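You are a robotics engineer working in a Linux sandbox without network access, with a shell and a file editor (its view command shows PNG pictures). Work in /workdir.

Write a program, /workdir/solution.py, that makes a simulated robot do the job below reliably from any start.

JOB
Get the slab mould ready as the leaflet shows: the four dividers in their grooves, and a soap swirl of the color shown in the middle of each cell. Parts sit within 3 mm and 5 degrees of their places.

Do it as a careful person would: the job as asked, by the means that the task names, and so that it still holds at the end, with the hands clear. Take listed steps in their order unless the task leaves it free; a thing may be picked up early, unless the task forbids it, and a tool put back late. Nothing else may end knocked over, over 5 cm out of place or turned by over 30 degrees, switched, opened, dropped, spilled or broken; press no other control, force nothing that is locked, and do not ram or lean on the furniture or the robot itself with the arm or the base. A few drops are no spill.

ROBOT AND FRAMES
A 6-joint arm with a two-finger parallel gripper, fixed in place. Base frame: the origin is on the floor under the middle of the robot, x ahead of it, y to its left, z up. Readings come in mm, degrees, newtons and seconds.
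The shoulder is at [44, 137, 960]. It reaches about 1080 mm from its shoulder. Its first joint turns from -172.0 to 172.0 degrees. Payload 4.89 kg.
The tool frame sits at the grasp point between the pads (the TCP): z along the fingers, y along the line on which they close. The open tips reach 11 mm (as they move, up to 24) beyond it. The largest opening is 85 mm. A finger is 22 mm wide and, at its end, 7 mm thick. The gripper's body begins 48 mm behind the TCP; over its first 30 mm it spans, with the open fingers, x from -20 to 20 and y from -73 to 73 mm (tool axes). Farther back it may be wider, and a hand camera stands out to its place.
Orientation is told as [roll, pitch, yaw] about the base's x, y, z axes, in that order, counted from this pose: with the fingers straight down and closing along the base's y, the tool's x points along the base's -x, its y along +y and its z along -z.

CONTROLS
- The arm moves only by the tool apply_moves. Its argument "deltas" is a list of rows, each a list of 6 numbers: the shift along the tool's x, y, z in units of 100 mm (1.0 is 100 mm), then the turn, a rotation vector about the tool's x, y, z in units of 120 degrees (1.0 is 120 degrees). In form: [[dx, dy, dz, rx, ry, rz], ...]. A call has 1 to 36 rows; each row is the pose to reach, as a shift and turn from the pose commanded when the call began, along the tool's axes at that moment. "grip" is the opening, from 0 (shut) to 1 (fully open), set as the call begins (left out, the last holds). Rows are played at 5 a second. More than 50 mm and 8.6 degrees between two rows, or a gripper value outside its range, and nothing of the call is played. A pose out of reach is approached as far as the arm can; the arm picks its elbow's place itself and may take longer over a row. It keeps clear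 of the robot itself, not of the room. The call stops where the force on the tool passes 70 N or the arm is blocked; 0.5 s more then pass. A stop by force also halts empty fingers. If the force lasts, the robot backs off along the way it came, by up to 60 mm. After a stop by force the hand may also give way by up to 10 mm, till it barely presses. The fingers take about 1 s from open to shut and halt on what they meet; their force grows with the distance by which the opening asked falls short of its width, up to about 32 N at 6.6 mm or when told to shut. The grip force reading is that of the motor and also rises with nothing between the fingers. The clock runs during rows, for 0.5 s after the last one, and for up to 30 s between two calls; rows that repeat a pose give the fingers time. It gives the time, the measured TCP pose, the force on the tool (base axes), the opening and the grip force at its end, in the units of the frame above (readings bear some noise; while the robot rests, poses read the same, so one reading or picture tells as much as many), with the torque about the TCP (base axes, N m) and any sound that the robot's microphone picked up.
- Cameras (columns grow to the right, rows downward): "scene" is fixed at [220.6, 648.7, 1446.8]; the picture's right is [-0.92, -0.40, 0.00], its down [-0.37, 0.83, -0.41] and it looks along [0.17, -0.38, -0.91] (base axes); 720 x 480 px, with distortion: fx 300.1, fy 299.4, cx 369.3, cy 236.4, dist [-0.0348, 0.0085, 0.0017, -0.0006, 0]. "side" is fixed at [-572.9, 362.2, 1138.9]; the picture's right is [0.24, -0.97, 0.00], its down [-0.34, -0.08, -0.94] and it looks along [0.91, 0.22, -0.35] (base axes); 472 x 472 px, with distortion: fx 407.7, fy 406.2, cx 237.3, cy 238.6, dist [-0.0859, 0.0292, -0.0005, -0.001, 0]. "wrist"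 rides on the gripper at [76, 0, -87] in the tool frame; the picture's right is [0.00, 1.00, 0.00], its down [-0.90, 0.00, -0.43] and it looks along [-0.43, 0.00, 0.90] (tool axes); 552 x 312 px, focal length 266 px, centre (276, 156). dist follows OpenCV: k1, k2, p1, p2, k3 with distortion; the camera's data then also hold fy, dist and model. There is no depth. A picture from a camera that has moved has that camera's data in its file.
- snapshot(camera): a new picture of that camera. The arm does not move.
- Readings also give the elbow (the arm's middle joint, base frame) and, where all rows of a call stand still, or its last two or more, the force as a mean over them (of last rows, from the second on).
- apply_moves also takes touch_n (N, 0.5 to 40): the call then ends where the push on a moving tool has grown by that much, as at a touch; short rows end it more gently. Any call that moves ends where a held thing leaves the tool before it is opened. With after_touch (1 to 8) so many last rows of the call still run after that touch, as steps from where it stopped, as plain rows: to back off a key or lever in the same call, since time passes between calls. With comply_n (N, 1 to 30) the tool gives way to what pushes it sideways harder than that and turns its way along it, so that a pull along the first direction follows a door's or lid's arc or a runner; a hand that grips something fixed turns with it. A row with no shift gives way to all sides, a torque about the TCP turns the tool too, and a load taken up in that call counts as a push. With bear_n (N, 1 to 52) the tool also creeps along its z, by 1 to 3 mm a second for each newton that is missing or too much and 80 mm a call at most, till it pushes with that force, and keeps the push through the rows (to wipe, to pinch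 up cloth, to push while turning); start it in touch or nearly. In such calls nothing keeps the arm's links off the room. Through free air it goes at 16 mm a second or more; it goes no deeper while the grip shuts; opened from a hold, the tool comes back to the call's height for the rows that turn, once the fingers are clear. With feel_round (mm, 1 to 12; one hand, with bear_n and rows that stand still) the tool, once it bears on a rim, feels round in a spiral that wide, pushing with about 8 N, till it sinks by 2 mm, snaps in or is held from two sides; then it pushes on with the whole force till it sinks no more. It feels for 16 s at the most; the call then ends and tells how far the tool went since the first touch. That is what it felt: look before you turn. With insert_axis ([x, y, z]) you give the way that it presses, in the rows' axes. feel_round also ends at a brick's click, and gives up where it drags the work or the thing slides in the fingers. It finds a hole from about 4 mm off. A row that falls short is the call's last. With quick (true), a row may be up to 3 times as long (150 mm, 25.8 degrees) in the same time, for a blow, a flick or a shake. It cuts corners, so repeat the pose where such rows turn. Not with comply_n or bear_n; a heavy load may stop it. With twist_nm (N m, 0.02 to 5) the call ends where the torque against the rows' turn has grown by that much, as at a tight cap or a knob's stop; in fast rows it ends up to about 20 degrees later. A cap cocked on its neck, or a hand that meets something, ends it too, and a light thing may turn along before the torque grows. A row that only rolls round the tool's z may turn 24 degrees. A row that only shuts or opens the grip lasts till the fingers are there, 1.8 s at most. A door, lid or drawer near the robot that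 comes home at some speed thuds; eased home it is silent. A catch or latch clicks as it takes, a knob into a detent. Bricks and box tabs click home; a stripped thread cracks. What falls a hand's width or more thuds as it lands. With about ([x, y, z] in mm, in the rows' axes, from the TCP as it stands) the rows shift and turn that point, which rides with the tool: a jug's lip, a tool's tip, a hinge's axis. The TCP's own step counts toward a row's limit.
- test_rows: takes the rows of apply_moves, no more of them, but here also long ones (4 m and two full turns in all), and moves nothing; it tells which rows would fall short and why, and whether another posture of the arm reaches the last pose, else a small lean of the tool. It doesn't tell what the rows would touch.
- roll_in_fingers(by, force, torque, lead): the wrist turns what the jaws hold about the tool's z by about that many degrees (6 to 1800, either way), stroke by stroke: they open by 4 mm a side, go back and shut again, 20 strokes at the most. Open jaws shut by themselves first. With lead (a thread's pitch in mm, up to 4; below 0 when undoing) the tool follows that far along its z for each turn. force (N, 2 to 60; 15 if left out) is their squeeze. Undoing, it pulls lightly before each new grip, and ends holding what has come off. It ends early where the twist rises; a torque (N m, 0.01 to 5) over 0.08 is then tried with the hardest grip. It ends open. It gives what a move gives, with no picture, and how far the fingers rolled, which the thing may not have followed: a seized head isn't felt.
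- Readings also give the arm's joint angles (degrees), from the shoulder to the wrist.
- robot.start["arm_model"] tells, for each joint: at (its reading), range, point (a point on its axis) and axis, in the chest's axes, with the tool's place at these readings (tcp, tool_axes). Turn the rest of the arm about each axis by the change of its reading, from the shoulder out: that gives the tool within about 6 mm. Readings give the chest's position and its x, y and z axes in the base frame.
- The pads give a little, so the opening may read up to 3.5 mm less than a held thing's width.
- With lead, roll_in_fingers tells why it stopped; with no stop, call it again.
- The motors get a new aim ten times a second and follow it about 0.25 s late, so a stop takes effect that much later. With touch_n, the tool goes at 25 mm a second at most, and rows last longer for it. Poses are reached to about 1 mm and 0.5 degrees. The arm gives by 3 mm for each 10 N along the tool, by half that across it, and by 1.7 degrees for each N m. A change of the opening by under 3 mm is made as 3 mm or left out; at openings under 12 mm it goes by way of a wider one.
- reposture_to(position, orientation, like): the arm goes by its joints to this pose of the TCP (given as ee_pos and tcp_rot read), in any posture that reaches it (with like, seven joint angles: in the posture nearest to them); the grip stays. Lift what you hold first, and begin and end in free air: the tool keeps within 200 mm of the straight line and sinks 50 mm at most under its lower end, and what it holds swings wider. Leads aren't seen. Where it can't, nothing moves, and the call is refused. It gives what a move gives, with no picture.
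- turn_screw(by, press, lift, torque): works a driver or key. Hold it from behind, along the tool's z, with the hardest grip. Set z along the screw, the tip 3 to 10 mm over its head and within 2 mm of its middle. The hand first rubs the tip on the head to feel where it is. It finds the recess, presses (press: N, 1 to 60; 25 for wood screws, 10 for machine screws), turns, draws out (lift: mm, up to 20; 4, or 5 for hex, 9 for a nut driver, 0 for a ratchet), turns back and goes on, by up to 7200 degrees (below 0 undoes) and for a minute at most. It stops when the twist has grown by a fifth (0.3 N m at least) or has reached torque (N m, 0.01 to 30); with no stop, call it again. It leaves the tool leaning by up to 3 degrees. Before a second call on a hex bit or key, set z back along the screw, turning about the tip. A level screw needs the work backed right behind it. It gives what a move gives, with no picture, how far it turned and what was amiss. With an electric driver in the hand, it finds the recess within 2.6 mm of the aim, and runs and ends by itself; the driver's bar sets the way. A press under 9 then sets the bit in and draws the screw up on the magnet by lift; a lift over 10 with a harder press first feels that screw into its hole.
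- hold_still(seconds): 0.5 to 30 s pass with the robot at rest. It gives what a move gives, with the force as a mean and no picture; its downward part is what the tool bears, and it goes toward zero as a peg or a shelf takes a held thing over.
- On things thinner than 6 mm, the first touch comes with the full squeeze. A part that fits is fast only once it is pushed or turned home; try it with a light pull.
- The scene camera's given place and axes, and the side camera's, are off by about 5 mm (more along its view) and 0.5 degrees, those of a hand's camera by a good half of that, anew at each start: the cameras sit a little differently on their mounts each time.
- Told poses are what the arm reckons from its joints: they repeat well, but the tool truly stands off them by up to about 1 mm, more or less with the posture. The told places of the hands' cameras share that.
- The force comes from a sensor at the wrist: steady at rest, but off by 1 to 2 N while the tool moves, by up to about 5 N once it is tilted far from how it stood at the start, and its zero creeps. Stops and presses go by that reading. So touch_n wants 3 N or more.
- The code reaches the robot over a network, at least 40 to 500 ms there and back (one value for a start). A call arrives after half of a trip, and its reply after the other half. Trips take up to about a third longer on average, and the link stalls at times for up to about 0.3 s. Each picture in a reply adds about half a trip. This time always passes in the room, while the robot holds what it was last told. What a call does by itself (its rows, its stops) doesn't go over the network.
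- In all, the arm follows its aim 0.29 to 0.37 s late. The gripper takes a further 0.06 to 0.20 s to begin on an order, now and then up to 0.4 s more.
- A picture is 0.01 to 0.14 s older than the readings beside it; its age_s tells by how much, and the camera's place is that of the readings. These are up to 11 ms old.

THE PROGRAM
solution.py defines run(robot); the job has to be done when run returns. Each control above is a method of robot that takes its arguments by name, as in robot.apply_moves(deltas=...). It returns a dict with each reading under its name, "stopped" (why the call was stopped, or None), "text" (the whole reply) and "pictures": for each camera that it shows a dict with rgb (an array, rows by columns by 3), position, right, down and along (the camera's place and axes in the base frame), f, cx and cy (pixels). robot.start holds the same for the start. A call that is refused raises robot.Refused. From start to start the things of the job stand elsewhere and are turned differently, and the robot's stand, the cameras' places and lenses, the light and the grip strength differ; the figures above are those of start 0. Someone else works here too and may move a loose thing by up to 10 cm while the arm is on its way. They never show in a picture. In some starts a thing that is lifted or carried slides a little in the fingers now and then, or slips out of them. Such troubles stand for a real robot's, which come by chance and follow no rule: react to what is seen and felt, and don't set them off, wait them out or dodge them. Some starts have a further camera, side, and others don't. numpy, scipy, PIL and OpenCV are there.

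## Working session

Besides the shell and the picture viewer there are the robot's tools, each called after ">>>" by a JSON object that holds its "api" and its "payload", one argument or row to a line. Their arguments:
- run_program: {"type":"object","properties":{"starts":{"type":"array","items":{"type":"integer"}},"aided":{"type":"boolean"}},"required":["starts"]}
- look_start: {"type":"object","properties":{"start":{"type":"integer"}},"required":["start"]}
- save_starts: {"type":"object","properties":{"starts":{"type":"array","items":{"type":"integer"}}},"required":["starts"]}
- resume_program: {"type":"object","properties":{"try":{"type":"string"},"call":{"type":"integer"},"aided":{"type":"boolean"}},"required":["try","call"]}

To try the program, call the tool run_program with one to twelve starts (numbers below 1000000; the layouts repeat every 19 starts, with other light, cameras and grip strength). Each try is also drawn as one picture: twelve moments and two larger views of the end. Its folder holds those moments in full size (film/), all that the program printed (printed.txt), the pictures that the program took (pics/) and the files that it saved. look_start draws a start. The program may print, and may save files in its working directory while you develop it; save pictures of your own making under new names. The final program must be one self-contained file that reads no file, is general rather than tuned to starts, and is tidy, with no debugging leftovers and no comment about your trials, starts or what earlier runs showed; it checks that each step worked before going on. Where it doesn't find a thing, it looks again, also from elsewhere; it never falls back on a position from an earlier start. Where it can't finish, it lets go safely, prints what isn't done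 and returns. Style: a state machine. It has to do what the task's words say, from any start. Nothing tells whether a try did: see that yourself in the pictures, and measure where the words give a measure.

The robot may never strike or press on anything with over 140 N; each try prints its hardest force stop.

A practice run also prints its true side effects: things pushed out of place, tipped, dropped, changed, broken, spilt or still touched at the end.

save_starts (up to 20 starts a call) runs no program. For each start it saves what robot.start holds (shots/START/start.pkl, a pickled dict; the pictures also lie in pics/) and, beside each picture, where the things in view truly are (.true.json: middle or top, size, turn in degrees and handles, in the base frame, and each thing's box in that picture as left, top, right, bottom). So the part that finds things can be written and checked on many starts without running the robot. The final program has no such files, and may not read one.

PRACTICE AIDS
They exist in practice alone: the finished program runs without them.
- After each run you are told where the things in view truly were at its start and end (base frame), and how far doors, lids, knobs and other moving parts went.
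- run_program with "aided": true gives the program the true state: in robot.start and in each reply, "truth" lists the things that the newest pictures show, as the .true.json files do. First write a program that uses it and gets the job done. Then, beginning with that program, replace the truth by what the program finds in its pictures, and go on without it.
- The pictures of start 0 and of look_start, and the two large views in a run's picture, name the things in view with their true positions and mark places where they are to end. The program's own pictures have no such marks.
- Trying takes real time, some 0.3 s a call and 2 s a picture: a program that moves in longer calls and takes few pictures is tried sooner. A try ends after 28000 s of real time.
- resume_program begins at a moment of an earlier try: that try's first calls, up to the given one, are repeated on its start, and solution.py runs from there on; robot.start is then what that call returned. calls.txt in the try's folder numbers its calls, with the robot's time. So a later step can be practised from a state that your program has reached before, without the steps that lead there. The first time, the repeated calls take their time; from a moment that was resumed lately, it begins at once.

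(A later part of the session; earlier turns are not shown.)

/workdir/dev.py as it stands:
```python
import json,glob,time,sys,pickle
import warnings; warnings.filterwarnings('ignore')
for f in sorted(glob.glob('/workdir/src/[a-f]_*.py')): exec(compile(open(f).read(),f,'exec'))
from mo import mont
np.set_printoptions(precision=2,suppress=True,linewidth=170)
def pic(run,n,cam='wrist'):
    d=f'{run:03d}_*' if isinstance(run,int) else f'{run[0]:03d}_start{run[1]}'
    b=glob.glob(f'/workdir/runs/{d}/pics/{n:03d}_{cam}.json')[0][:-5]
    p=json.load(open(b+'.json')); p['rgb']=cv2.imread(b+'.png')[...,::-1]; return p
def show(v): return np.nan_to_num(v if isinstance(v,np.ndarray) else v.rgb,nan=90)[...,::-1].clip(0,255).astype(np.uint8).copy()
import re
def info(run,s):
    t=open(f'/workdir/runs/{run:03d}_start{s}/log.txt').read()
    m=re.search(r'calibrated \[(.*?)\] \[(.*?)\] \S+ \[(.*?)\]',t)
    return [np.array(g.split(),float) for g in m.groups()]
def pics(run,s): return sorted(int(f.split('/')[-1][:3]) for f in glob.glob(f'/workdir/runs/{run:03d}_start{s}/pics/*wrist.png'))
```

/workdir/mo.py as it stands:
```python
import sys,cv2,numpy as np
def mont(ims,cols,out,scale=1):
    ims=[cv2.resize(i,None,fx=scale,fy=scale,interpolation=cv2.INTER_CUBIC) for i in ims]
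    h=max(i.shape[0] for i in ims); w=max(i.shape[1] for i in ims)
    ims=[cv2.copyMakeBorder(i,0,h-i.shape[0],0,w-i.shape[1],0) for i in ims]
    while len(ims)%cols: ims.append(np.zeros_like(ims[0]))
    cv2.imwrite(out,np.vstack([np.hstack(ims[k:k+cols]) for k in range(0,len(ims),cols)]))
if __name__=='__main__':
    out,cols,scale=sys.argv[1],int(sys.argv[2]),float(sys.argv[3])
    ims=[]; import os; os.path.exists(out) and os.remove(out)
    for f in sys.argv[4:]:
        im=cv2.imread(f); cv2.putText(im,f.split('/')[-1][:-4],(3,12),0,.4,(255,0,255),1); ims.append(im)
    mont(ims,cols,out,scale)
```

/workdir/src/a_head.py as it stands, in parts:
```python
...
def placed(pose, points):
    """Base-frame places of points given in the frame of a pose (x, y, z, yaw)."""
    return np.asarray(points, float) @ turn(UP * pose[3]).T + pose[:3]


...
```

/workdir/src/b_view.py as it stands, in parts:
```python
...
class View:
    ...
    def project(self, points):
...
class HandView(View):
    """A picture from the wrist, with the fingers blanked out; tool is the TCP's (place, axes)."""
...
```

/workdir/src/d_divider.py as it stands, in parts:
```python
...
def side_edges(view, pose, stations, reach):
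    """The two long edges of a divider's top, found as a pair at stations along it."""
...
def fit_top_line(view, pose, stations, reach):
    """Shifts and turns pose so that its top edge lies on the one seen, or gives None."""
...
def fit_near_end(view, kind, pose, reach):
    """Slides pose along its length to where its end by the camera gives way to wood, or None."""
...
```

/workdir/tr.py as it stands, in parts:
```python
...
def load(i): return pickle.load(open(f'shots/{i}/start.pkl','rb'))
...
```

>>> {"api": "run_program", "payload": {
  "starts": [0,3,7],
  "aided": true
}}

```text
start 0: the program ran to its end; ended at 956 s after 343 calls; force stops 0; side effects: none; picture: runs/023_start0/film.png
truly, at the start (base frame, mm): slab mould middle [265.0, 642.0, 758.0], turned 13.0 degrees; long divider middle [-4.0, 547.0, 766.0], turned 80.0 degrees; short divider middle [-102.0, 565.0, 766.0], turned 80.0 degrees; long divider middle [46.0, 538.0, 766.0], turned 80.0 degrees; short divider middle [-53.0, 556.0, 766.0], turned 80.0 degrees; red soap swirl middle [501.0, 591.0, 757.0], turned -115.0 degrees; yellow soap swirl middle [512.0, 652.0, 757.0], turned -41.0 degrees; green soap swirl middle [562.0, 728.0, 757.0], turned -21.0 degrees; yellow soap swirl middle [593.0, 623.0, 757.0], turned 26.0 degrees; green soap swirl middle [627.0, 697.0, 757.0], turned 73.0 degrees; red soap swirl middle [560.0, 556.0, 757.0], turned 120.0 degrees; green soap swirl middle [684.0, 671.0, 757.0], turned 167.0 degrees; red soap swirl middle [621.0, 529.0, 757.0], turned -146.0 degrees; yellow soap swirl middle [657.0, 600.0, 757.0], turned -99.0 degrees
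truly, at the end (base frame, mm): slab mould middle [265.0, 641.0, 758.0], turned 13.0 degrees; long divider middle [90.0, 541.0, 747.0], turned 76.0 degrees; short divider middle [-102.0, 566.0, 766.0], turned 80.0 degrees; long divider middle [258.0, 671.0, 771.0], turned -166.0 degrees; short divider middle [-53.0, 557.0, 766.0], turned 80.0 degrees; red soap swirl middle [501.0, 591.0, 757.0], turned -115.0 degrees; yellow soap swirl middle [512.0, 652.0, 757.0], turned -41.0 degrees; green soap swirl middle [562.0, 728.0, 757.0], turned -21.0 degrees; yellow soap swirl middle [593.0, 623.0, 757.0], turned 26.0 degrees; green soap swirl middle [627.0, 697.0, 757.0], turned 73.0 degrees; red soap swirl middle [560.0, 556.0, 757.0], turned 120.0 degrees; green soap swirl middle [684.0, 671.0, 757.0], turned 167.0 degrees; red soap swirl middle [621.0, 529.0, 757.0], turned -146.0 degrees; yellow soap swirl middle [657.0, 600.0, 757.0], turned -99.0 degrees; divider board middle [-28.0, 552.0, 749.0], turned -10.0 degrees; slab mould leaflet middle [270.0, 951.0, 873.0], turned -9.0 degrees
Not finished, as picking up a divider failed 20 times. Still to be put in: 3 dividers, and swirls ['red', 'yellow', 'green', 'yellow', 'green', 'red', 'green', 'red', 'yellow'].

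start 3: the program ran to its end; ended at 1199 s after 528 calls; force stops 0; side effects: none; picture: runs/023_start3/film.png
truly, at the start (base frame, mm): slab mould middle [269.0, 629.0, 758.0], turned -81.0 degrees; long divider middle [-20.0, 649.0, 766.0], turned 99.0 degrees; short divider middle [-119.0, 634.0, 766.0], turned 99.0 degrees; long divider middle [29.0, 657.0, 766.0], turned 99.0 degrees; short divider middle [-69.0, 641.0, 766.0], turned 99.0 degrees; red soap swirl middle [537.0, 580.0, 757.0], turned -93.0 degrees; yellow soap swirl middle [538.0, 647.0, 757.0], turned -46.0 degrees; green soap swirl middle [545.0, 729.0, 757.0], turned 1.0 degrees; yellow soap swirl middle [611.0, 643.0, 757.0], turned 48.0 degrees; green soap swirl middle [617.0, 725.0, 757.0], turned 95.0 degrees; red soap swirl middle [604.0, 569.0, 757.0], turned 142.0 degrees; green soap swirl middle [679.0, 720.0, 757.0], turned -171.0 degrees; red soap swirl middle [671.0, 566.0, 757.0], turned -124.0 degrees; yellow soap swirl middle [680.0, 644.0, 757.0], turned -77.0 degrees
truly, at the end (base frame, mm): slab mould middle [274.0, 630.0, 758.0], turned -80.0 degrees; long divider middle [168.0, 610.0, 760.0], turned 99.0 degrees; short divider middle [-119.0, 634.0, 766.0], turned 99.0 degrees; long divider middle [303.0, 636.0, 771.0], turned -80.0 degrees; short divider middle [-69.0, 641.0, 766.0], turned 99.0 degrees; red soap swirl middle [537.0, 580.0, 757.0], turned -93.0 degrees; yellow soap swirl middle [538.0, 647.0, 757.0], turned -46.0 degrees; green soap swirl middle [545.0, 729.0, 757.0], turned 1.0 degrees; yellow soap swirl middle [611.0, 643.0, 757.0], turned 48.0 degrees; green soap swirl middle [617.0, 725.0, 757.0], turned 95.0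 degrees; red soap swirl middle [604.0, 569.0, 757.0], turned 142.0 degrees; green soap swirl middle [679.0, 720.0, 757.0], turned -171.0 degrees; red soap swirl middle [671.0, 566.0, 757.0], turned -124.0 degrees; yellow soap swirl middle [680.0, 644.0, 757.0], turned -77.0 degrees; divider board middle [-45.0, 645.0, 749.0], turned 9.0 degrees; swirl board middle [609.0, 647.0, 743.0], turned -3.0 degrees
Not finished, as fetching a divider failed 9 times. Still to be put in: 3 dividers, and swirls ['red', 'yellow', 'green', 'yellow', 'green', 'red', 'green', 'red', 'yellow'].

start 7: the program ran to its end; ended at 855 s after 301 calls; force stops 0; side effects: none; picture: runs/023_start7/film.png
truly, at the start (base frame, mm): slab mould middle [655.0, 322.0, 758.0], turned -150.0 degrees; long divider middle [427.0, 528.0, 766.0], turned 63.0 degrees; short divider middle [337.0, 572.0, 766.0], turned 63.0 degrees; long divider middle [471.0, 505.0, 766.0], turned 63.0 degrees; short divider middle [382.0, 550.0, 766.0], turned 63.0 degrees; red soap swirl middle [723.0, 97.0, 757.0], turned -142.0 degrees; yellow soap swirl middle [774.0, 140.0, 757.0], turned -95.0 degrees; green soap swirl middle [820.0, 203.0, 757.0], turned -53.0 degrees; yellow soap swirl middle [819.0, 82.0, 757.0], turned -1.0 degrees; green soap swirl middle [884.0, 132.0, 757.0], turned 46.0 degrees; red soap swirl middle [758.0, 39.0, 757.0], turned 93.0 degrees; green soap swirl middle [922.0, 82.0, 757.0], turned 140.0 degrees; red soap swirl middle [800.0, -14.0, 757.0], turned -173.0 degrees; yellow soap swirl middle [865.0, 31.0, 757.0], turned -126.0 degrees
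truly, at the end (base frame, mm): slab mould middle [655.0, 322.0, 758.0], turned -150.0 degrees; long divider middle [428.0, 527.0, 766.0], turned 64.0 degrees; short divider middle [338.0, 572.0, 766.0], turned 64.0 degrees; long divider middle [448.0, 490.0, 757.0], turned 64.0 degrees; short divider middle [383.0, 549.0, 766.0], turned 64.0 degrees; red soap swirl middle [723.0, 97.0, 757.0], turned -142.0 degrees; yellow soap swirl middle [774.0, 140.0, 757.0], turned -95.0 degrees; green soap swirl middle [820.0, 203.0, 757.0], turned -53.0 degrees; yellow soap swirl middle [819.0, 82.0, 757.0], turned -1.0 degrees; green soap swirl middle [884.0, 132.0, 757.0], turned 46.0 degrees; red soap swirl middle [758.0, 39.0, 757.0], turned 93.0 degrees; green soap swirl middle [922.0, 82.0, 757.0], turned 140.0 degrees; red soap swirl middle [800.0, -14.0, 757.0], turned -173.0 degrees; yellow soap swirl middle [865.0, 31.0, 757.0], turned -126.0 degrees; divider board middle [405.0, 538.0, 749.0], turned -26.0 degrees; slab mould leaflet middle [869.0, 576.0, 873.0], turned -60.0 degrees
Not finished, as picking up a divider failed 20 times. Still to be put in: 4 dividers, and swirls ['red', 'yellow', 'green', 'yellow', 'green', 'red', 'green', 'red', 'yellow'].
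```

```bash
cd /workdir; for s in 0 3 7; do echo == $s; grep -v -E "^STATE (survey|calib|inspect|line_up|seat)|error|astride|divider \[|carried|MOVED" runs/023_start$s/log.txt | cut -c1-190 | head -70; done
```

```text
== 0
  calibrated [-4.   0.2 -1.   0.2  0.1 -0.1] [264.9 641.4 777.   13.2] 0.14 [1.  1.  1.1]
STATE fetch_divider 23.2
STATE carry_divider 39.3
DROP long 0.48
STATE recover 44.2
  LOST [178.1 622.8 850.8]
STATE seek_divider 46.5
  plates 0  | 0.74 [104. 580. 767.] e=0.4 tilt 76/78 | 0.52 [ -4. 546. 767.] e=1.4 tilt 1/0
  plates 1  | 0.77 [104. 580. 768.] e=0.9 tilt 73/78 | 0.52 [ -4. 547. 766.] e=0.7 tilt 0/0
STATE pick_divider 82.1
  pick 19 [103.1 578.6 782. ] [ 7.4 -2.7  0.  70.1] (np.float64(56.25889299289613), np.float64(38.25889299289613), np.float64(11.515341191390924)) 0.0
  reached 7.1
  shut 39.6
STATE lay_divider 104.9
  laid [ 0.  -0.   2.5] 39.6 4.861086464220165
STATE seek_divider 120.2
  plates 2  | 0.78 [268. 629. 779.] e=0.9 tilt 91/90
STATE scoop_divider 134.1
  scoop 5 [252.3 625.5 788.6] [ 12.  -51.1   0.  103.2] 0.0
  shut 4.1 [ 2.7 -0.8  0.6]
STATE regrip_divider 157.8
  stood [-0.   0.   4.7]
RECOVERED after 2 seeks
  seat depth -0.4 [-0.1 -0.2  0.8] 4.1
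STATE fetch_divider 206.4
STATE carry_divider 222.3
STATE recover 225.1
  LOST [ 87.6 549.1 840.8]
STATE seek_divider 227.6
  plates 3  | 0.75 [ 87. 540. 746.] e=1.0 tilt 103/103
STATE scoop_divider 244.3
  scoop 2055 [100.2 512.5 752.6] [26.  60.4  0.  70.8] 33.668902393163194
STATE pick_divider 244.3
  pick 79 [ 87.3 540.1 761.5] [-0.4  0.1  0.  77.5] (np.float64(56.89632196057931), np.float64(38.89632196057931), np.float64(7.2798932996597445)) 4.7
STATE drag_divider 244.3
  drag [ 87.3 539.9 748.1] [ 14.7 -13.5   0. ] 1.7
STATE seek_divider 266.2
  plates 4  | 0.75 [ 88. 540. 746.] e=1.1 tilt 103/102
STATE scoop_divider 281.4
  scoop 2031 [100.7 512.3 752.6] [26.2 60.   0.  70.6] 33.26344673640358
STATE pick_divider 281.4
  pick 79 [ 87.9 540.  761.5] [-0.4  0.1  0.  77.3] (np.float64(56.94676669254831), np.float64(38.94676669254831), np.float64(6.945683701812721)) 4.7
STATE drag_divider 281.4
  drag [ 87.9 539.8 747.9] [ 14.7 -13.6   0. ] 2.1
STATE seek_divider 303.4
  plates 5  | 0.75 [ 88. 540. 746.] e=1.3 tilt 103/102
STATE scoop_divider 318.7
  scoop 1988 [101.1 512.1 752.8] [26.3 59.5  0.  70.3] 32.54745442297224
STATE pick_divider 318.7
  pick 77 [ 88.5 539.8 761.5] [-0.5  0.1  0.  76.9] (np.float64(57.01873889188299), np.float64(39.01873889188299), np.float64(6.4690951371215535)) 4.6
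STATE drag_divider 318.7
  drag [ 88.5 539.7 747.9] [ 14.6 -13.7   0. ] 2.0
STATE seek_divider 340.4
  plates 6  | 0.76 [ 89. 540. 746.] e=1.4 tilt 102/102
STATE scoop_divider 355.7
  scoop 1941 [101.2 512.  752.8] [26.3 58.8  0.  70.1] 31.76829345347926
STATE pick_divider 355.7
  pick 75 [ 88.8 539.7 761.6] [-0.5  0.1  0.  76.7] (np.float64(57.10561749395597), np.float64(39.10561749395597), np.float64(5.894183754212237)) 4.6
STATE drag_divider 355.7
  drag [ 88.7 539.6 747.7] [ 14.6 -13.7   0. ] 2.2
STATE seek_divider 377.7
  plates 7  | 0.76 [ 89. 539. 746.] e=1.3 tilt 102/101
STATE scoop_divider 393.1
  scoop 1908 [100.7 507.9 753.1] [26.5 58.5  0.  69.9] 31.148593035689373
STATE pick_divider 393.1
  pick 71 [ 89.3 539.6 761.8] [-0.5  0.1  0.  76.5] (np.float64(57.145982306677105), np.float64(39.145982306677105), np.float64(5.627216317613716)) 4.4
STATE drag_divider 393.1
  drag [ 89.3 539.4 747.9] [-0.5 20.   0. ] 2.2
STATE seek_divider 414.8
  plates 8  | 0.75 [ 89. 539. 746.] e=1.3 tilt 102/101
== 3
  calibrated [-1.5  0.1 -4.8 -0.4  0.3 -0.2] [269.2 628.6 777.  -80.5] 0.17 [1.  1.  1.1]
STATE fetch_divider 24.6
STATE carry_divider 42.2
DROP long 0.42
STATE recover 47.0
  LOST [216.3 607.2 849. ]
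STATE seek_divider 49.3
  plates 0  | 0.70 [ 85. 645. 746.] e=1.3 tilt 82/81
  plates 1  | 0.78 [ 85. 645. 746.] e=1.1 tilt 80/81
STATE scoop_divider 85.1
  scoop 2152 [ 73.9 626.8 758.8] [ 28.5 -35.7   0.  107.7] 35.34173140978453
STATE pick_divider 85.1
  pick 60 [ 85.3 645.1 762. ] [  0.1   0.    0.  100. ] (np.float64(57.387293365872694), np.float64(39.387293365872694), np.float64(4.033106586165558)) 4.0
STATE drag_divider 85.1
  drag [ 85.3 645.1 747.5] [19.7  3.5  0. ] 1.8
STATE seek_divider 106.2
  plates 2  | 0.80 [ 93. 647. 742.] e=0.8 tilt 89/90
STATE scoop_divider 122.0
  scoop 1265 [ 77.7 644.5 752.7] [  9.4 -50.4   0.  100.5] 21.054765011562267
STATE pick_divider 122.0
  pick 55 [ 93.4 647.4 762. ] [  0.    0.    0.  100.5] (np.float64(57.99714044618392), np.float64(39.99714044618392), np.float64(0.018774946552731656)) 3.9
STATE drag_divider 122.0
  drag [ 93.4 647.4 744.3] [18.9 -6.7  0. ] 0.2
STATE seek_divider 143.3
  plates 3  | 0.80 [112. 641. 742.] e=1.6 tilt 90/90
STATE scoop_divider 159.1
  scoop 1280 [ 96.2 637.5 752.5] [ 10.7 -50.9   0.  102. ] 21.292135201359315
STATE pick_divider 159.1
  pick 7 [112.  640.9 762.2] [ -0.1  -0.    0.  102. ] (np.float64(57.99998007911873), np.float64(39.99998007911873), np.float64(0.00013079280192378342)) 0.0
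  reached 1.3
  shut 40.0
STATE lay_divider 181.6
  laid [-0.   0.   0.4] 40.0 0.0
STATE seek_divider 195.5
  plates 4  | 0.79 [257. 625. 779.] e=1.0 tilt 88/90
STATE scoop_divider 209.5
  scoop 7 [259.2 609.6 789.7] [49.8  8.1  0.   9.3] 0.0
  shut 4.5 [-0.6 -0.3  3.2]
STATE regrip_divider 232.2
  stood [0.  0.1 6.7]
STATE recover 252.8
  LOST [376.7 575.2 822. ]
STATE seek_divider 255.1
  plates 5  | 0.72 [364. 643. 797.] e=1.2 tilt 2/0
  plates 6  | 0.69 [364. 643. 798.] e=1.0 tilt 2/0
STATE pick_divider 289.8
  pick 2 [364.1 643.5 830.5] [-0.2 -0.   0.  99.9] (np.float64(20.51864589062042), 4.0, np.float64(0.08171901116267292)) 0.0
  reached 7.1
  shut 3.9
STATE regrip_divider 310.8
  stood [0.  0.  0.8]
RECOVERED after 5 seeks
  seat depth -0.2 [ 0.1 -0.5  0.7] 3.9
STATE fetch_divider 352.8
STATE carry_divider 369.2
DROP long 0.88
STATE recover 374.5
  LOST [245.1 590.1 839.7]
STATE seek_divider 376.8
  plates 7  | 0.78 [188. 634. 780.] e=1.4 tilt 91/90
  plates 8  | 0.80 [189. 634. 779.] e=1.5 tilt 91/90
STATE scoop_divider 412.0
  scoop 10 [204.8 637.3 789.1] [-11.1  51.6   0.  102.2] 0.0
STATE seek_divider 425.9
  plates 9  | 0.79 [189. 634. 779.] e=1.4 tilt 91/90
STATE scoop_divider 442.5
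  scoop 10 [204.7 637.4 789.5] [-11.1  51.3   0.  102.2] 0.0
STATE seek_divider 459.8
  plates 10  | 0.79 [189. 634. 780.] e=1.4 tilt 90/90
STATE scoop_divider 476.4
== 7
  calibrated [ 2.8  1.2 -2.9 -0.  -0.5 -0.1] [ 654.6  323.1  777.  -150.2] 0.15 [1.  1.  1.1]
STATE fetch_divider 25.2
STATE carry_divider 43.6
DROP long 0.08
STATE recover 48.0
  LOST [532.7 394.5 853.3]
STATE seek_divider 50.4
  plates 0  | 0.64 [452. 513. 755.] e=1.7 tilt 115/114 | 0.57 [426. 529. 766.] e=1.3 tilt 1/0 | 0.12 [483. 534. 788.] x
  plates 1  | 0.65 [453. 513. 755.] e=1.6 tilt 115/114 | 0.55 [426. 528. 766.] e=1.1 tilt 0/0
STATE pick_divider 86.5
  pick 56 [473.1 503.1 775.9] [17.8 35.8  0.  63.6] (np.float64(28.351655540517918), 4.0, np.float64(42.58595724541328)) 2.1
  reached -1.4
  shut 6.5
STATE seek_divider 111.0
  plates 2  | 0.64 [452. 514. 755.] e=1.0 tilt 114/114 | 0.41 [427. 528. 772.] e=6.2 tilt 13/0
STATE pick_divider 128.3
  pick 63 [479.7 527.6 777.2] [13.3 26.9  0.  63.5] (np.float64(32.88850624385257), 4.0, np.float64(60.94180862449153)) 0.6
  reached -0.1
  shut 8.3
STATE seek_divider 154.1
  plates 3  | 0.68 [452. 514. 755.] e=1.0 tilt 115/114 | 0.48 [426. 528. 766.] e=0.9 tilt 0/0
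STATE pick_divider 170.6
  pick 65 [452.8 472.6 777.2] [13.3 26.9  0.  63.6] (np.float64(32.83375430050843), 4.0, np.float64(63.15225645549955)) 0.7
  reached 0.0
  shut 8.8
STATE seek_divider 196.4
  plates 4  | 0.65 [452. 514. 755.] e=1.0 tilt 114/114
STATE pick_divider 212.9
  pick 70 [496.1 560.7 777. ] [13.4 26.9  0.  63.6] (np.float64(32.923247365791646), 4.0, np.float64(68.46755814045052)) 0.8
STATE drag_divider 212.9
  drag [452.  514.  756.9] [ 22.1 -33.3   0. ] 4.5
STATE seek_divider 231.3
  plates 5  | 0.68 [453. 504. 757.] e=0.5 tilt 120/119
STATE pick_divider 247.0
  pick 38 [473.3 494.1 778.4] [17.9 35.8  0.  63.6] (np.float64(26.69326107585765), 4.0, np.float64(36.48179183654857)) 0.0
  reached 2.3
  shut 6.5
STATE seek_divider 271.2
  plates 6  | 0.71 [453. 505. 756.] e=1.1 tilt 120/119
STATE pick_divider 288.1
  pick 43 [484.7 516.6 778. ] [17.8 35.8  0.  63.6] (np.float64(26.711857777708254), 4.0, np.float64(41.45854067289373)) 0.0
  reached 1.5
  shut 6.5
STATE seek_divider 314.6
  plates 7  | 0.67 [453. 505. 756.] e=1.3 tilt 119/118 | 0.49 [426. 528. 766.] e=1.4 tilt 0/0
STATE pick_divider 331.4
  pick 47 [456.9 461.8 777.9] [17.7 35.9  0.  63.6] (np.float64(26.937777003721074), 4.0, np.float64(44.69835883973676)) 0.0
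  reached -11.3
STATE seek_divider 351.2
  plates 8  | 0.67 [453. 505. 756.] e=1.1 tilt 119/118 | 0.51 [426. 528. 766.] e=1.2 tilt 0/0
STATE pick_divider 367.9
  pick 52 [500.4 549.6 777.8] [17.8 35.8  0.  63.6] (np.float64(27.010168260554217), 4.0, np.float64(49.865992142266016)) 0.0
STATE drag_divider 367.9
  drag [452.6 504.7 758.3] [ 11.1 -16.7   0. ] 3.0
STATE seek_divider 385.3
  plates 9  | 0.71 [451. 500. 757.] e=1.1 tilt 120/120
STATE pick_divider 401.0
  pick 38 [471.8 489.5 778.5] [17.9 35.8  0.  63.6] (np.float64(26.52228574454697), 4.0, np.float64(35.90173479769615)) 0.0
  reached 2.3
  shut 6.5
STATE seek_divider 425.4
  plates 10  | 0.71 [452. 501. 756.] e=1.7 tilt 120/119
STATE pick_divider 442.3
  pick 43 [483.  512.3 778.1] [17.8 35.8  0.  63.6] (np.float64(26.665690798642988), 4.0, np.float64(41.30060950255929)) 0.0
  reached 2.2
  shut 6.5
STATE seek_divider 468.8
  plates 11  | 0.69 [452. 500. 757.] e=0.7 tilt 120/119
STATE pick_divider 485.6
  pick 46 [455.7 457.1 778.3] [17.8 35.8  0.  63.6] (np.float64(26.6713993383541), 4.0, np.float64(43.77661949643193)) 0.0
```

```bash
cd /workdir; grep -v -E "^STATE (survey|calib|inspect|line_up|seat)|error|astride|divider \[|carried|MOVED" runs/023_start3/log.txt | cut -c1-170 | sed -n '70,140p'; ls runs/023_start0 runs/023_start0/film
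```

```text
STATE scoop_divider 476.4
  scoop 10 [204.5 637.4 789.8] [-11.   51.    0.  102.2] 0.0
STATE pick_divider 476.4
  pick 10 [193.9 610.  799.4] [ -0.   -0.    0.  102.2] (np.float64(57.99976618276343), np.float64(39.99976618276343), np.float64(4.914578633174404)) 0.0
  reached 7.0
  shut 40.0
STATE lay_divider 500.1
  laid [ 0.   0.  -4.4] 39.5 0.0
STATE seek_divider 514.1
  plates 11  | 0.78 [282. 630. 791.] e=1.0 tilt 90/90
STATE scoop_divider 530.3
  scoop 22 [267.7 611.5 799.5] [51.7  4.6  0.  12.9] 0.0
  shut 4.5 [-1.2 -0.8  1.7]
STATE regrip_divider 555.4
  stood [-0.  -0.   6.3]
STATE recover 575.3
  LOST [184.3 543.3 821.9]
STATE seek_divider 578.0
  plates 12  | 0.63 [141. 603. 744.] e=2.3 tilt 85/90 | 0.60 [304. 636. 770.] e=1.3 tilt 1/0
  plates 13  | 0.77 [141. 604. 742.] e=1.2 tilt 91/90
STATE scoop_divider 613.3
  scoop 3089 [156.8 610.9 752.4] [-21.2  49.3   0.  105.8] 51.1567176940049
STATE pick_divider 613.3
  pick 679 [141.1 603.8 761.7] [ -0.1  -0.    0.  100.8] (np.float64(57.99347858139336), np.float64(39.99347858139336), np.float64(0.0428182723276927)) 35.2
STATE drag_divider 613.3
  drag [141.1 603.8 744.1] [-19.6  -3.7   0. ] 0.3
STATE seek_divider 634.7
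  plates 14  | 0.81 [122. 600. 742.] e=1.1 tilt 90/90
STATE scoop_divider 650.5
  scoop 2816 [137.5 602.8 752.5] [-8.4 51.3  0.  99.2] 46.79492375737857
STATE pick_divider 650.5
  pick 4 [121.6 600.2 762.1] [-0.1 -0.   0.  99.3] (np.float64(57.99998339698365), np.float64(39.99998339698365), np.float64(0.00010900898252760673)) 0.0
  reached 1.1
  shut 40.0
STATE lay_divider 673.5
  laid [-0.  -0.   0.3] 40.0 0.0
STATE seek_divider 687.4
  plates 15  | 0.79 [281. 630. 791.] e=1.3 tilt 89/90
STATE scoop_divider 703.3
  scoop 18 [270.8 612.1 799.9] [51.5  4.3  0.  12.6] 0.0
  shut 3.9 [-0.6 -1.4  2.1]
STATE regrip_divider 728.8
  stood [-0.   0.   5.8]
STATE recover 748.6
  LOST [184.3 543.3 821.9]
STATE seek_divider 750.9
  plates 16  | 0.60 [303. 637. 771.] e=1.3 tilt 1/0 | 0.23 [166. 610. 771.] e=11.1 tilt 11/0
  plates 17  | 0.59 [303. 635. 771.] e=1.0 tilt 0/0
  plates 18  | 0.65 [169. 610. 760.] e=0.8 tilt 1/0 | 0.50 [158. 605. 773.] x | 0.42 [181. 616. 759.] x
  plates 19  | 0.54 [304. 636. 771.] e=1.2 tilt 1/0 | 0.32 [299. 634. 782.] e=11.7 tilt 9/0 | 0.26 [166. 610. 767.] e=7.6 tilt 11/0
STATE fetch_divider 839.6
STATE fetch_divider 852.5
STATE fetch_divider 864.3
STATE seek_divider 870.1
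  plates 20  | 0.56 [304. 636. 771.] e=0.8 tilt 1/0 | 0.27 [166. 610. 769.] e=9.6 tilt 11/0
  plates 21  | 0.61 [303. 635. 771.] e=0.7 tilt 0/0
  plates 22  | 0.64 [166. 610. 763.] e=3.7 tilt 2/0 | 0.41 [180. 616. 759.] x
  plates 23  | 0.58 [304. 636. 771.] e=0.8 tilt 1/0 | 0.25 [168. 609. 768.] e=8.1 tilt 17/0
STATE fetch_divider 959.8
STATE fetch_divider 972.8
STATE fetch_divider 984.2
STATE seek_divider 989.8
  plates 24  | 0.55 [304. 635. 771.] e=0.9 tilt 1/0 | 0.28 [166. 610. 769.] e=9.6 tilt 11/0
  plates 25  | 0.58 [304. 632. 771.] e=4.0 tilt 0/0
  plates 26  | 0.64 [168. 610. 761.] e=1.0 tilt 1/0
  plates 27  | 0.57 [304. 636. 771.] e=0.8 tilt 1/0 | 0.23 [169. 605. 768.] e=9.5 tilt 18/0
STATE fetch_divider 1078.8
STATE fetch_divider 1091.5
STATE fetch_divider 1103.2
STATE seek_divider 1108.9
  plates 28  | 0.59 [304. 636. 771.] e=1.1 tilt 1/0 | 0.26 [168. 610. 768.] e=7.8 tilt 18/0
runs/023_start0:
calls.txt
drop00.pkl
drop01.pkl
drop02.pkl
drop03.pkl
drop04.pkl
drop05.pkl
drop06.pkl
drop07.pkl
drop08.pkl
drop09.pkl
drop10.pkl
drop11.pkl
drop12.pkl
drop13.pkl
drop14.pkl
drop15.pkl
drop16.pkl
drop17.pkl
drop18.pkl
drop19.pkl
drop20.pkl
drop21.pkl
drop22.pkl
film
film.png
log.txt
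pics
printed.txt
solution.py

runs/023_start0/film:
00_0s.png
01_26s.png
02_70s.png
03_105s.png
04_134s.png
05_201s.png
06_259s.png
07_371s.png
08_482s.png
09_627s.png
10_875s.png
11_956s.png
```

```bash
cd /workdir; cat > t_show.py <<'E'
import sys,pickle
from dev import *
def dropviews(run,s,n):
    d=pickle.load(open(f'runs/{run:03d}_start{s}/drop{n:02d}.pkl','rb'))
    return d
if __name__=='__main__':
    ims=[]
    for a in sys.argv[1:]:
        r,s,n=map(int,a.split(','))
        d=dropviews(r,s,n)
        ims+=[np.array(p['rgb'],np.uint8)[...,::-1] for p in d['far']]
    rows=[np.hstack(ims[i:i+2]) for i in range(0,len(ims),2)]
    cv2.imwrite('v/show.png',np.vstack(rows))
E
python3 t_show.py 23,0,4 23,7,2
```

```text
(no output)
```

View /workdir/v/show.png

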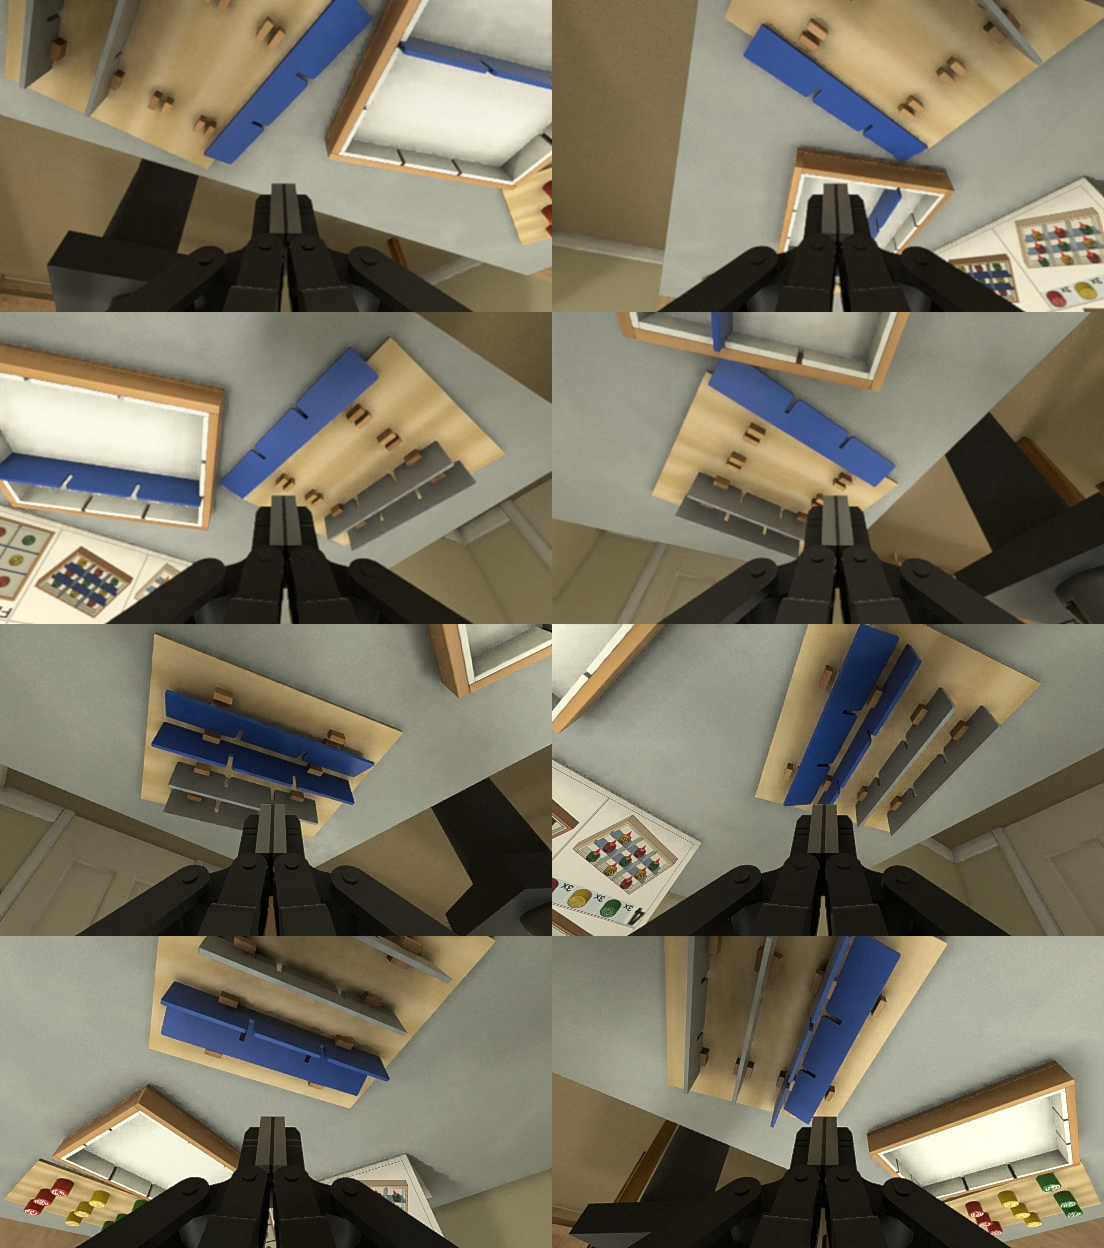

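```bash
cd /workdir; grep -n -A6 "STATE regrip" runs/023_start3/log.txt | cut -c1-150; grep -A8 "STATE regrip" runs/023_start0/log.txt | cut -c1-170;  grep -n -E " (5[4-7][0-9]|2[2-5][0-9])\.[0-9]" runs/023_start3/calls.txt | cut -c1-150 | head -60; ls runs/023_start3/pics | tail -2
```

```text
57:STATE regrip_divider 232.2
58-  stood [0.  0.1 6.7]
59-  astride [365.  644.2 817.   99.5] None
60-  astride [365.  644.2 817.   99.5] None
61-  astride [365.  644.2 817.   99.5] None
62-STATE recover 252.8
63-  LOST [376.7 575.2 822. ]
--
72:STATE regrip_divider 310.8
73-  stood [0.  0.  0.8]
74-  astride [365.  644.2 817.   99.5] [365.1 643.9 817.   99.9]
75-STATE line_up_divider 329.7
76-RECOVERED after 5 seeks
77-  error [-0.2  0.2] -0.42 [0. 0. 0.] -0.5 [-34.5   0.1   4.5] [(array([-35.6,   0.5,  24.1]), 0)]
78-  error [-0.2 -0.3] 0.46 [0. 0. 0.] 0.5 [-34.5   0.1   4.5] [(array([-35.4,  -0. ,  24.8]), 0)]
--
122:STATE regrip_divider 555.4
123-  stood [-0.  -0.   6.3]
124-  astride [172.8 612.3 816.9  99.5] None
125-  astride [172.8 612.3 816.9  99.5] None
126-  astride [172.8 612.3 816.9  99.5] None
127-STATE recover 575.3
128-  LOST [184.3 543.3 821.9]
--
169:STATE regrip_divider 728.8
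170-  stood [-0.   0.   5.8]
171-  astride [172.8 612.3 816.9  99.5] None
172-  astride [172.8 612.3 816.9  99.5] None
173-  astride [172.8 612.3 816.9  99.5] None
174-STATE recover 748.6
175-  LOST [184.3 543.3 821.9]
STATE regrip_divider 157.8
  stood [-0.   0.   4.7]
  astride [242.4 736.2 816.9  13.2] [242.2 736.7 816.9  14.3]
STATE line_up_divider 180.0
RECOVERED after 2 seeks
  error [-0.4 -0.7] 0.27 [0. 0. 0.] 0.5 [-33.6  -0.6   5. ] [(array([-34.2,  -0.9,  24.8]), 0)]
  error [-0.5 -0.5] -0.22 [1. 1. 0.] 0.0 [-33.6  -0.6   5. ] [(array([-34.4,  -0.1,  24.6]), 0)]
  error [ 1.2 -0.1] -0.21 [-1.  0.  0.] 0.0 [-33.6  -0.6   5. ] [(array([-33.8,  -0.4,  24.6]), 0)]
  error [-0.   0.6] -0.19 [ 0. -1.  0.] 0.0 [-33.6  -0.7   5. ] [(array([-34.3,  -0. ,  24.5]), 0)]
88:88 220.1 s apply_moves
89:89 225.1 s apply_moves
90:90 227.4 s apply_moves
91:91 229.9 s apply_moves
92:92 232.2 s apply_moves
93:93 237.1 s apply_moves
94:94 243.9 s apply_moves
95:95 246.0 s apply_moves
96:96 248.5 s apply_moves
97:97 248.6 s snapshot
98:98 249.9 s apply_moves
99:99 250.0 s snapshot
100:100 251.3 s apply_moves
101:101 251.4 s snapshot
102:102 252.8 s apply_moves
103:103 255.1 s apply_moves
104:104 258.8 s apply_moves
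105:105 258.9 s snapshot
213:213 543.4 s apply_moves
214:214 548.3 s apply_moves
215:215 550.6 s apply_moves
216:216 553.1 s apply_moves
217:217 555.4 s apply_moves
218:218 560.1 s apply_moves
219:219 566.8 s apply_moves
220:220 569.1 s apply_moves
221:221 571.0 s apply_moves
222:222 571.0 s snapshot
223:223 572.4 s apply_moves
224:224 572.5 s snapshot
225:225 573.8 s apply_moves
226:226 573.9 s snapshot
227:227 575.3 s apply_moves
228:228 578.0 s apply_moves
580_wrist.json
580_wrist.png
```

```bash
cd /workdir; python3 - <<'E'
from dev import *
ims=[pic((23,3),n)['rgb'][...,::-1] for n in (97,101,222,226)]
cv2.imwrite('v/show.png',np.vstack([np.hstack(ims[:2]),np.hstack(ims[2:])]))
E
```

```text
Traceback (most recent call last):
  File "<stdin>", line 2, in <module>
  File "/workdir/dev.py", line 8, in pic
    b=glob.glob(f'/workdir/runs/{d}/pics/{n:03d}_{cam}.json')[0][:-5]
      ~~~~~~~~~~~~~~~~~~~~~~~~~~~~~~~~~~~~~~~~~~~~~~~~~~~~~~~^^^
IndexError: list index out of range
```

View /workdir/v/show.png

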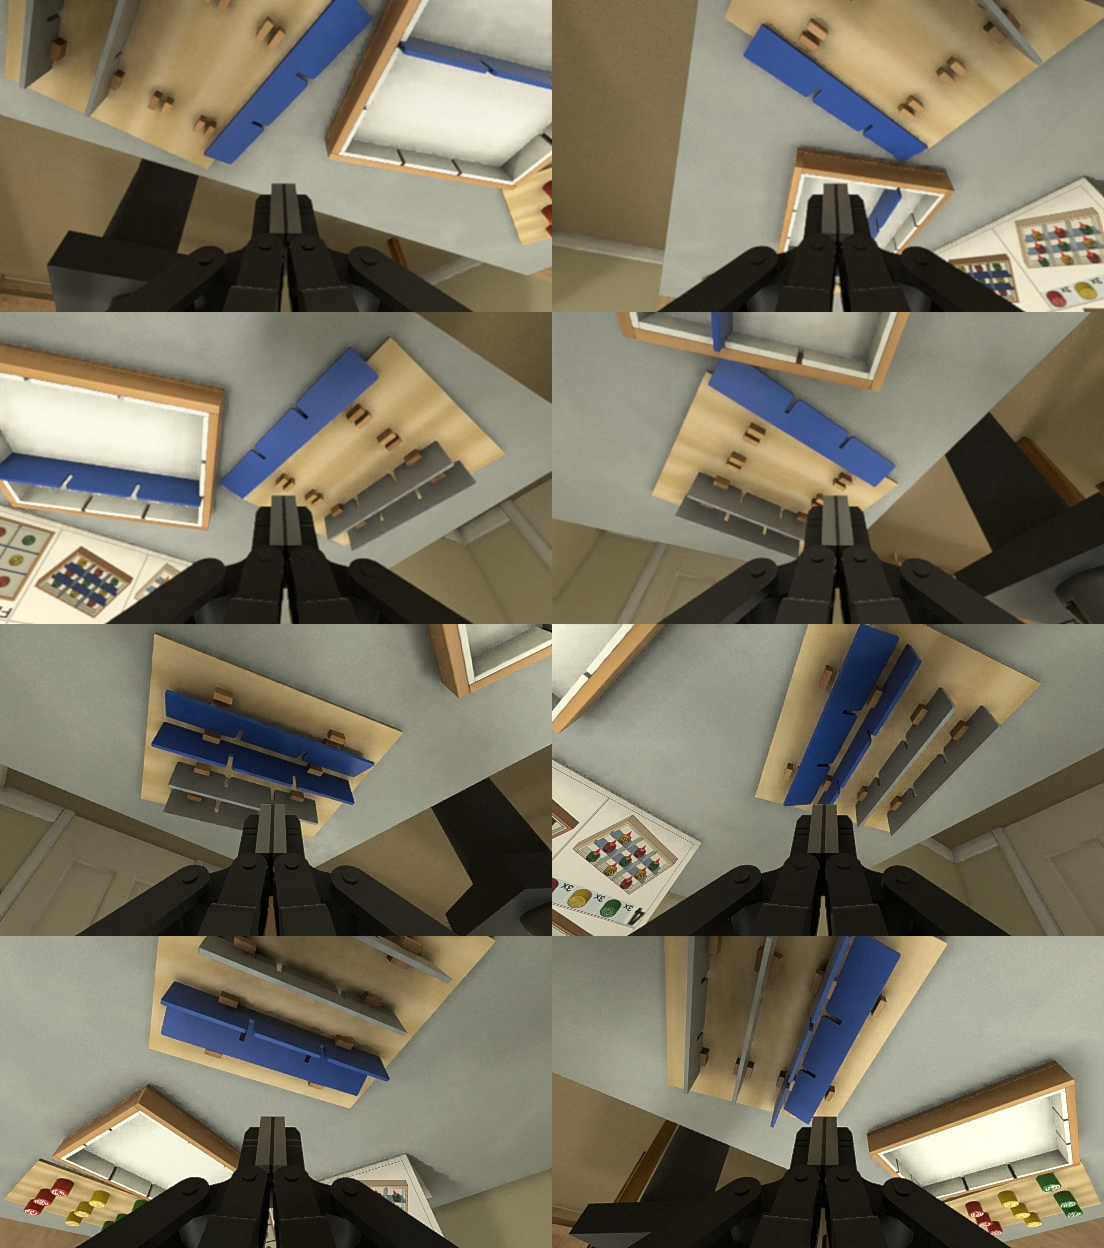

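```bash
cd /workdir; cat >> dev.py <<'E'
def callpics(run,s):
    """call number -> picture number"""
    calls=[int(l.split()[0]) for l in open(f'/workdir/runs/{run:03d}_start{s}/calls.txt') if 'snapshot' in l]
    ps=sorted({int(f.split('/')[-1][:3]) for f in glob.glob(f'/workdir/runs/{run:03d}_start{s}/pics/*.png')}-{0})
    return dict(zip(calls,ps)),len(calls),len(ps)
E
python3 - <<'E'
from dev import *
m,a,b=callpics(23,3); print(a,b,[m[n] for n in (97,101,222,226)])
ims=[pic((23,3),m[n])['rgb'][...,::-1] for n in (97,101,222,226)]
cv2.imwrite('v/show.png',np.vstack([np.hstack(ims[:2]),np.hstack(ims[2:])]))
E
```

```text
211 211 [123, 127, 261, 266]
```

View /workdir/v/show.png

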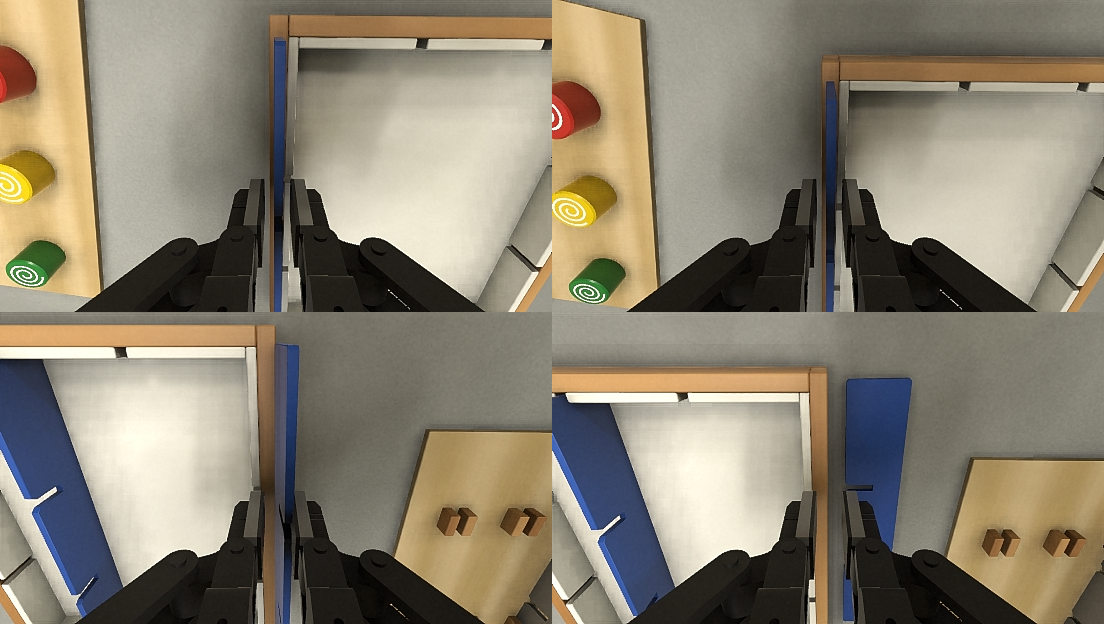

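```bash
cd /workdir; grep -n -E "MOVED|STATE (scoop|pick|lay|drag)" runs/023_start3/log.txt | cut -c1-110 | head -50; python3 - <<'E'
from dev import *
mount,mould,bal=info(23,3)
for n in (123,127):
    v=HandView(pic((23,3),n),mount,bal.astype(np.float32),13,4)
    g=np.array([365,644.2,817,99.5]); half=113
    e=side_edges(v,g,np.arange(20-half,half-30,2.0),7); print(len(e.points))
    p=fit_top_line(v,g,np.arange(20-half,half-30,2.0),7); print(p)
    if p is not None: print(fit_near_end(v,'long',p,30.))
E
```

```text
14:  MOULD MOVED [268.9 628.1 777.1 -80.5] [269.4 629.1 776.8 -80.6]
16:  MOULD MOVED [268.9 628.1 777.1 -80.5] [269.9 628.9 776.8 -80.4]
17:  MOULD MOVED [268.9 628.1 777.1 -80.5] [267.3 629.5 779.4 -80.6]
18:  MOULD MOVED [268.9 628.1 777.1 -80.5] [269.8 629.3 776.8 -80.6]
20:STATE scoop_divider 85.1
22:STATE pick_divider 85.1
24:STATE drag_divider 85.1
27:  MOULD MOVED [268.9 628.1 777.1 -80.5] [269.8 629.  776.7 -80.4]
28:  MOULD MOVED [268.9 628.1 777.1 -80.5] [267.5 629.3 779.3 -80.6]
29:  MOULD MOVED [268.9 628.1 777.1 -80.5] [269.8 629.1 777.  -80.6]
30:  MOULD MOVED [268.9 628.1 777.1 -80.5] [269.6 629.4 776.8 -80.6]
32:STATE scoop_divider 122.0
34:STATE pick_divider 122.0
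36:STATE drag_divider 122.0
39:  MOULD MOVED [268.9 628.1 777.1 -80.5] [269.9 629.  777.1 -80.4]
40:  MOULD MOVED [268.9 628.1 777.1 -80.5] [267.9 629.2 779.1 -80.6]
41:  MOULD MOVED [268.9 628.1 777.1 -80.5] [269.8 629.1 776.9 -80.6]
42:  MOULD MOVED [268.9 628.1 777.1 -80.5] [269.5 629.4 777.  -80.6]
44:STATE scoop_divider 159.1
46:STATE pick_divider 159.1
50:STATE lay_divider 181.6
54:STATE scoop_divider 209.5
65:  MOULD MOVED [268.9 628.1 777.1 -80.5] [269.  629.3 776.2 -80.6]
68:STATE pick_divider 289.8
92:  MOULD MOVED [269.  628.4 776.9 -80.5] [270.4 628.7 777.  -80.6]
94:STATE scoop_divider 412.0
97:  MOULD MOVED [269.  628.4 776.9 -80.5] [270.6 628.9 777.2 -80.6]
99:STATE scoop_divider 442.5
102:  MOULD MOVED [269.  628.4 776.9 -80.5] [268.1 628.9 777.3 -80.5]
103:  MOULD MOVED [269.  628.4 776.9 -80.5] [270.5 628.9 777.1 -80.6]
105:STATE scoop_divider 476.4
107:STATE pick_divider 476.4
111:STATE lay_divider 500.1
114:  MOULD MOVED [269.  628.4 776.9 -80.5] [274.1 629.6 777.3 -80.1]
115:  MOULD MOVED [269.  628.4 776.9 -80.5] [274.5 629.3 776.6 -80.1]
116:  MOULD MOVED [269.  628.4 776.9 -80.5] [274.4 629.5 776.5 -80.2]
117:  MOULD MOVED [269.  628.4 776.9 -80.5] [273.7 629.7 777.4 -80.2]
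119:STATE scoop_divider 530.3
130:  MOULD MOVED [269.  628.4 776.9 -80.5] [273.9 630.  776.9 -80.1]
131:  MOULD MOVED [269.  628.4 776.9 -80.5] [274.2 629.9 776.9 -80.1]
132:  MOULD MOVED [269.  628.4 776.9 -80.5] [274.4 629.7 776.7 -80.1]
133:  MOULD MOVED [269.  628.4 776.9 -80.5] [274.2 628.8 776.4 -80. ]
135:  MOULD MOVED [269.  628.4 776.9 -80.5] [274.2 630.  777.  -80.1]
136:  MOULD MOVED [269.  628.4 776.9 -80.5] [274.4 629.6 777.2 -80.1]
137:  MOULD MOVED [269.  628.4 776.9 -80.5] [274.3 630.2 776.9 -80.2]
138:  MOULD MOVED [269.  628.4 776.9 -80.5] [274.2 629.9 776.9 -80.2]
140:STATE scoop_divider 613.3
142:STATE pick_divider 613.3
144:STATE drag_divider 613.3
147:  MOULD MOVED [269.  628.4 776.9 -80.5] [274.2 629.7 777.3 -80.1]
22
None
14
None
```

```bash
cd /workdir; python3 - <<'E'
from dev import *
mount,mould,bal=info(23,3)
m,a,b=callpics(23,3)
out=[]
for n in (123,127,m[min(k for k in m if k>118)]):
    v=HandView(pic((23,3),n),mount,bal.astype(np.float32),13,4)
    g=np.array([365,644.2,817,99.5]); half=113
    st=np.arange(20-half,half-30,2.0)
    im=cv2.resize(show(v)[:200,240:320],None,fx=5,fy=5,interpolation=cv2.INTER_CUBIC)
    for s in (-2,2):
        for u in v.project(placed(g,np.c_[st,np.full(len(st),s),0*st])): cv2.circle(im,tuple(((u+0.5-(240,0))*5).astype(int)),1,(0,0,255),-1)
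    e=side_edges(v,g,st,7)
    for u in e.seen: cv2.circle(im,tuple(((u+0.5-(240,0))*5).astype(int)),2,(0,255,0),-1)
    out.append(im)
cv2.imwrite('v/show.png',np.hstack(out[:2]))
E
```

```text
(no output)
```

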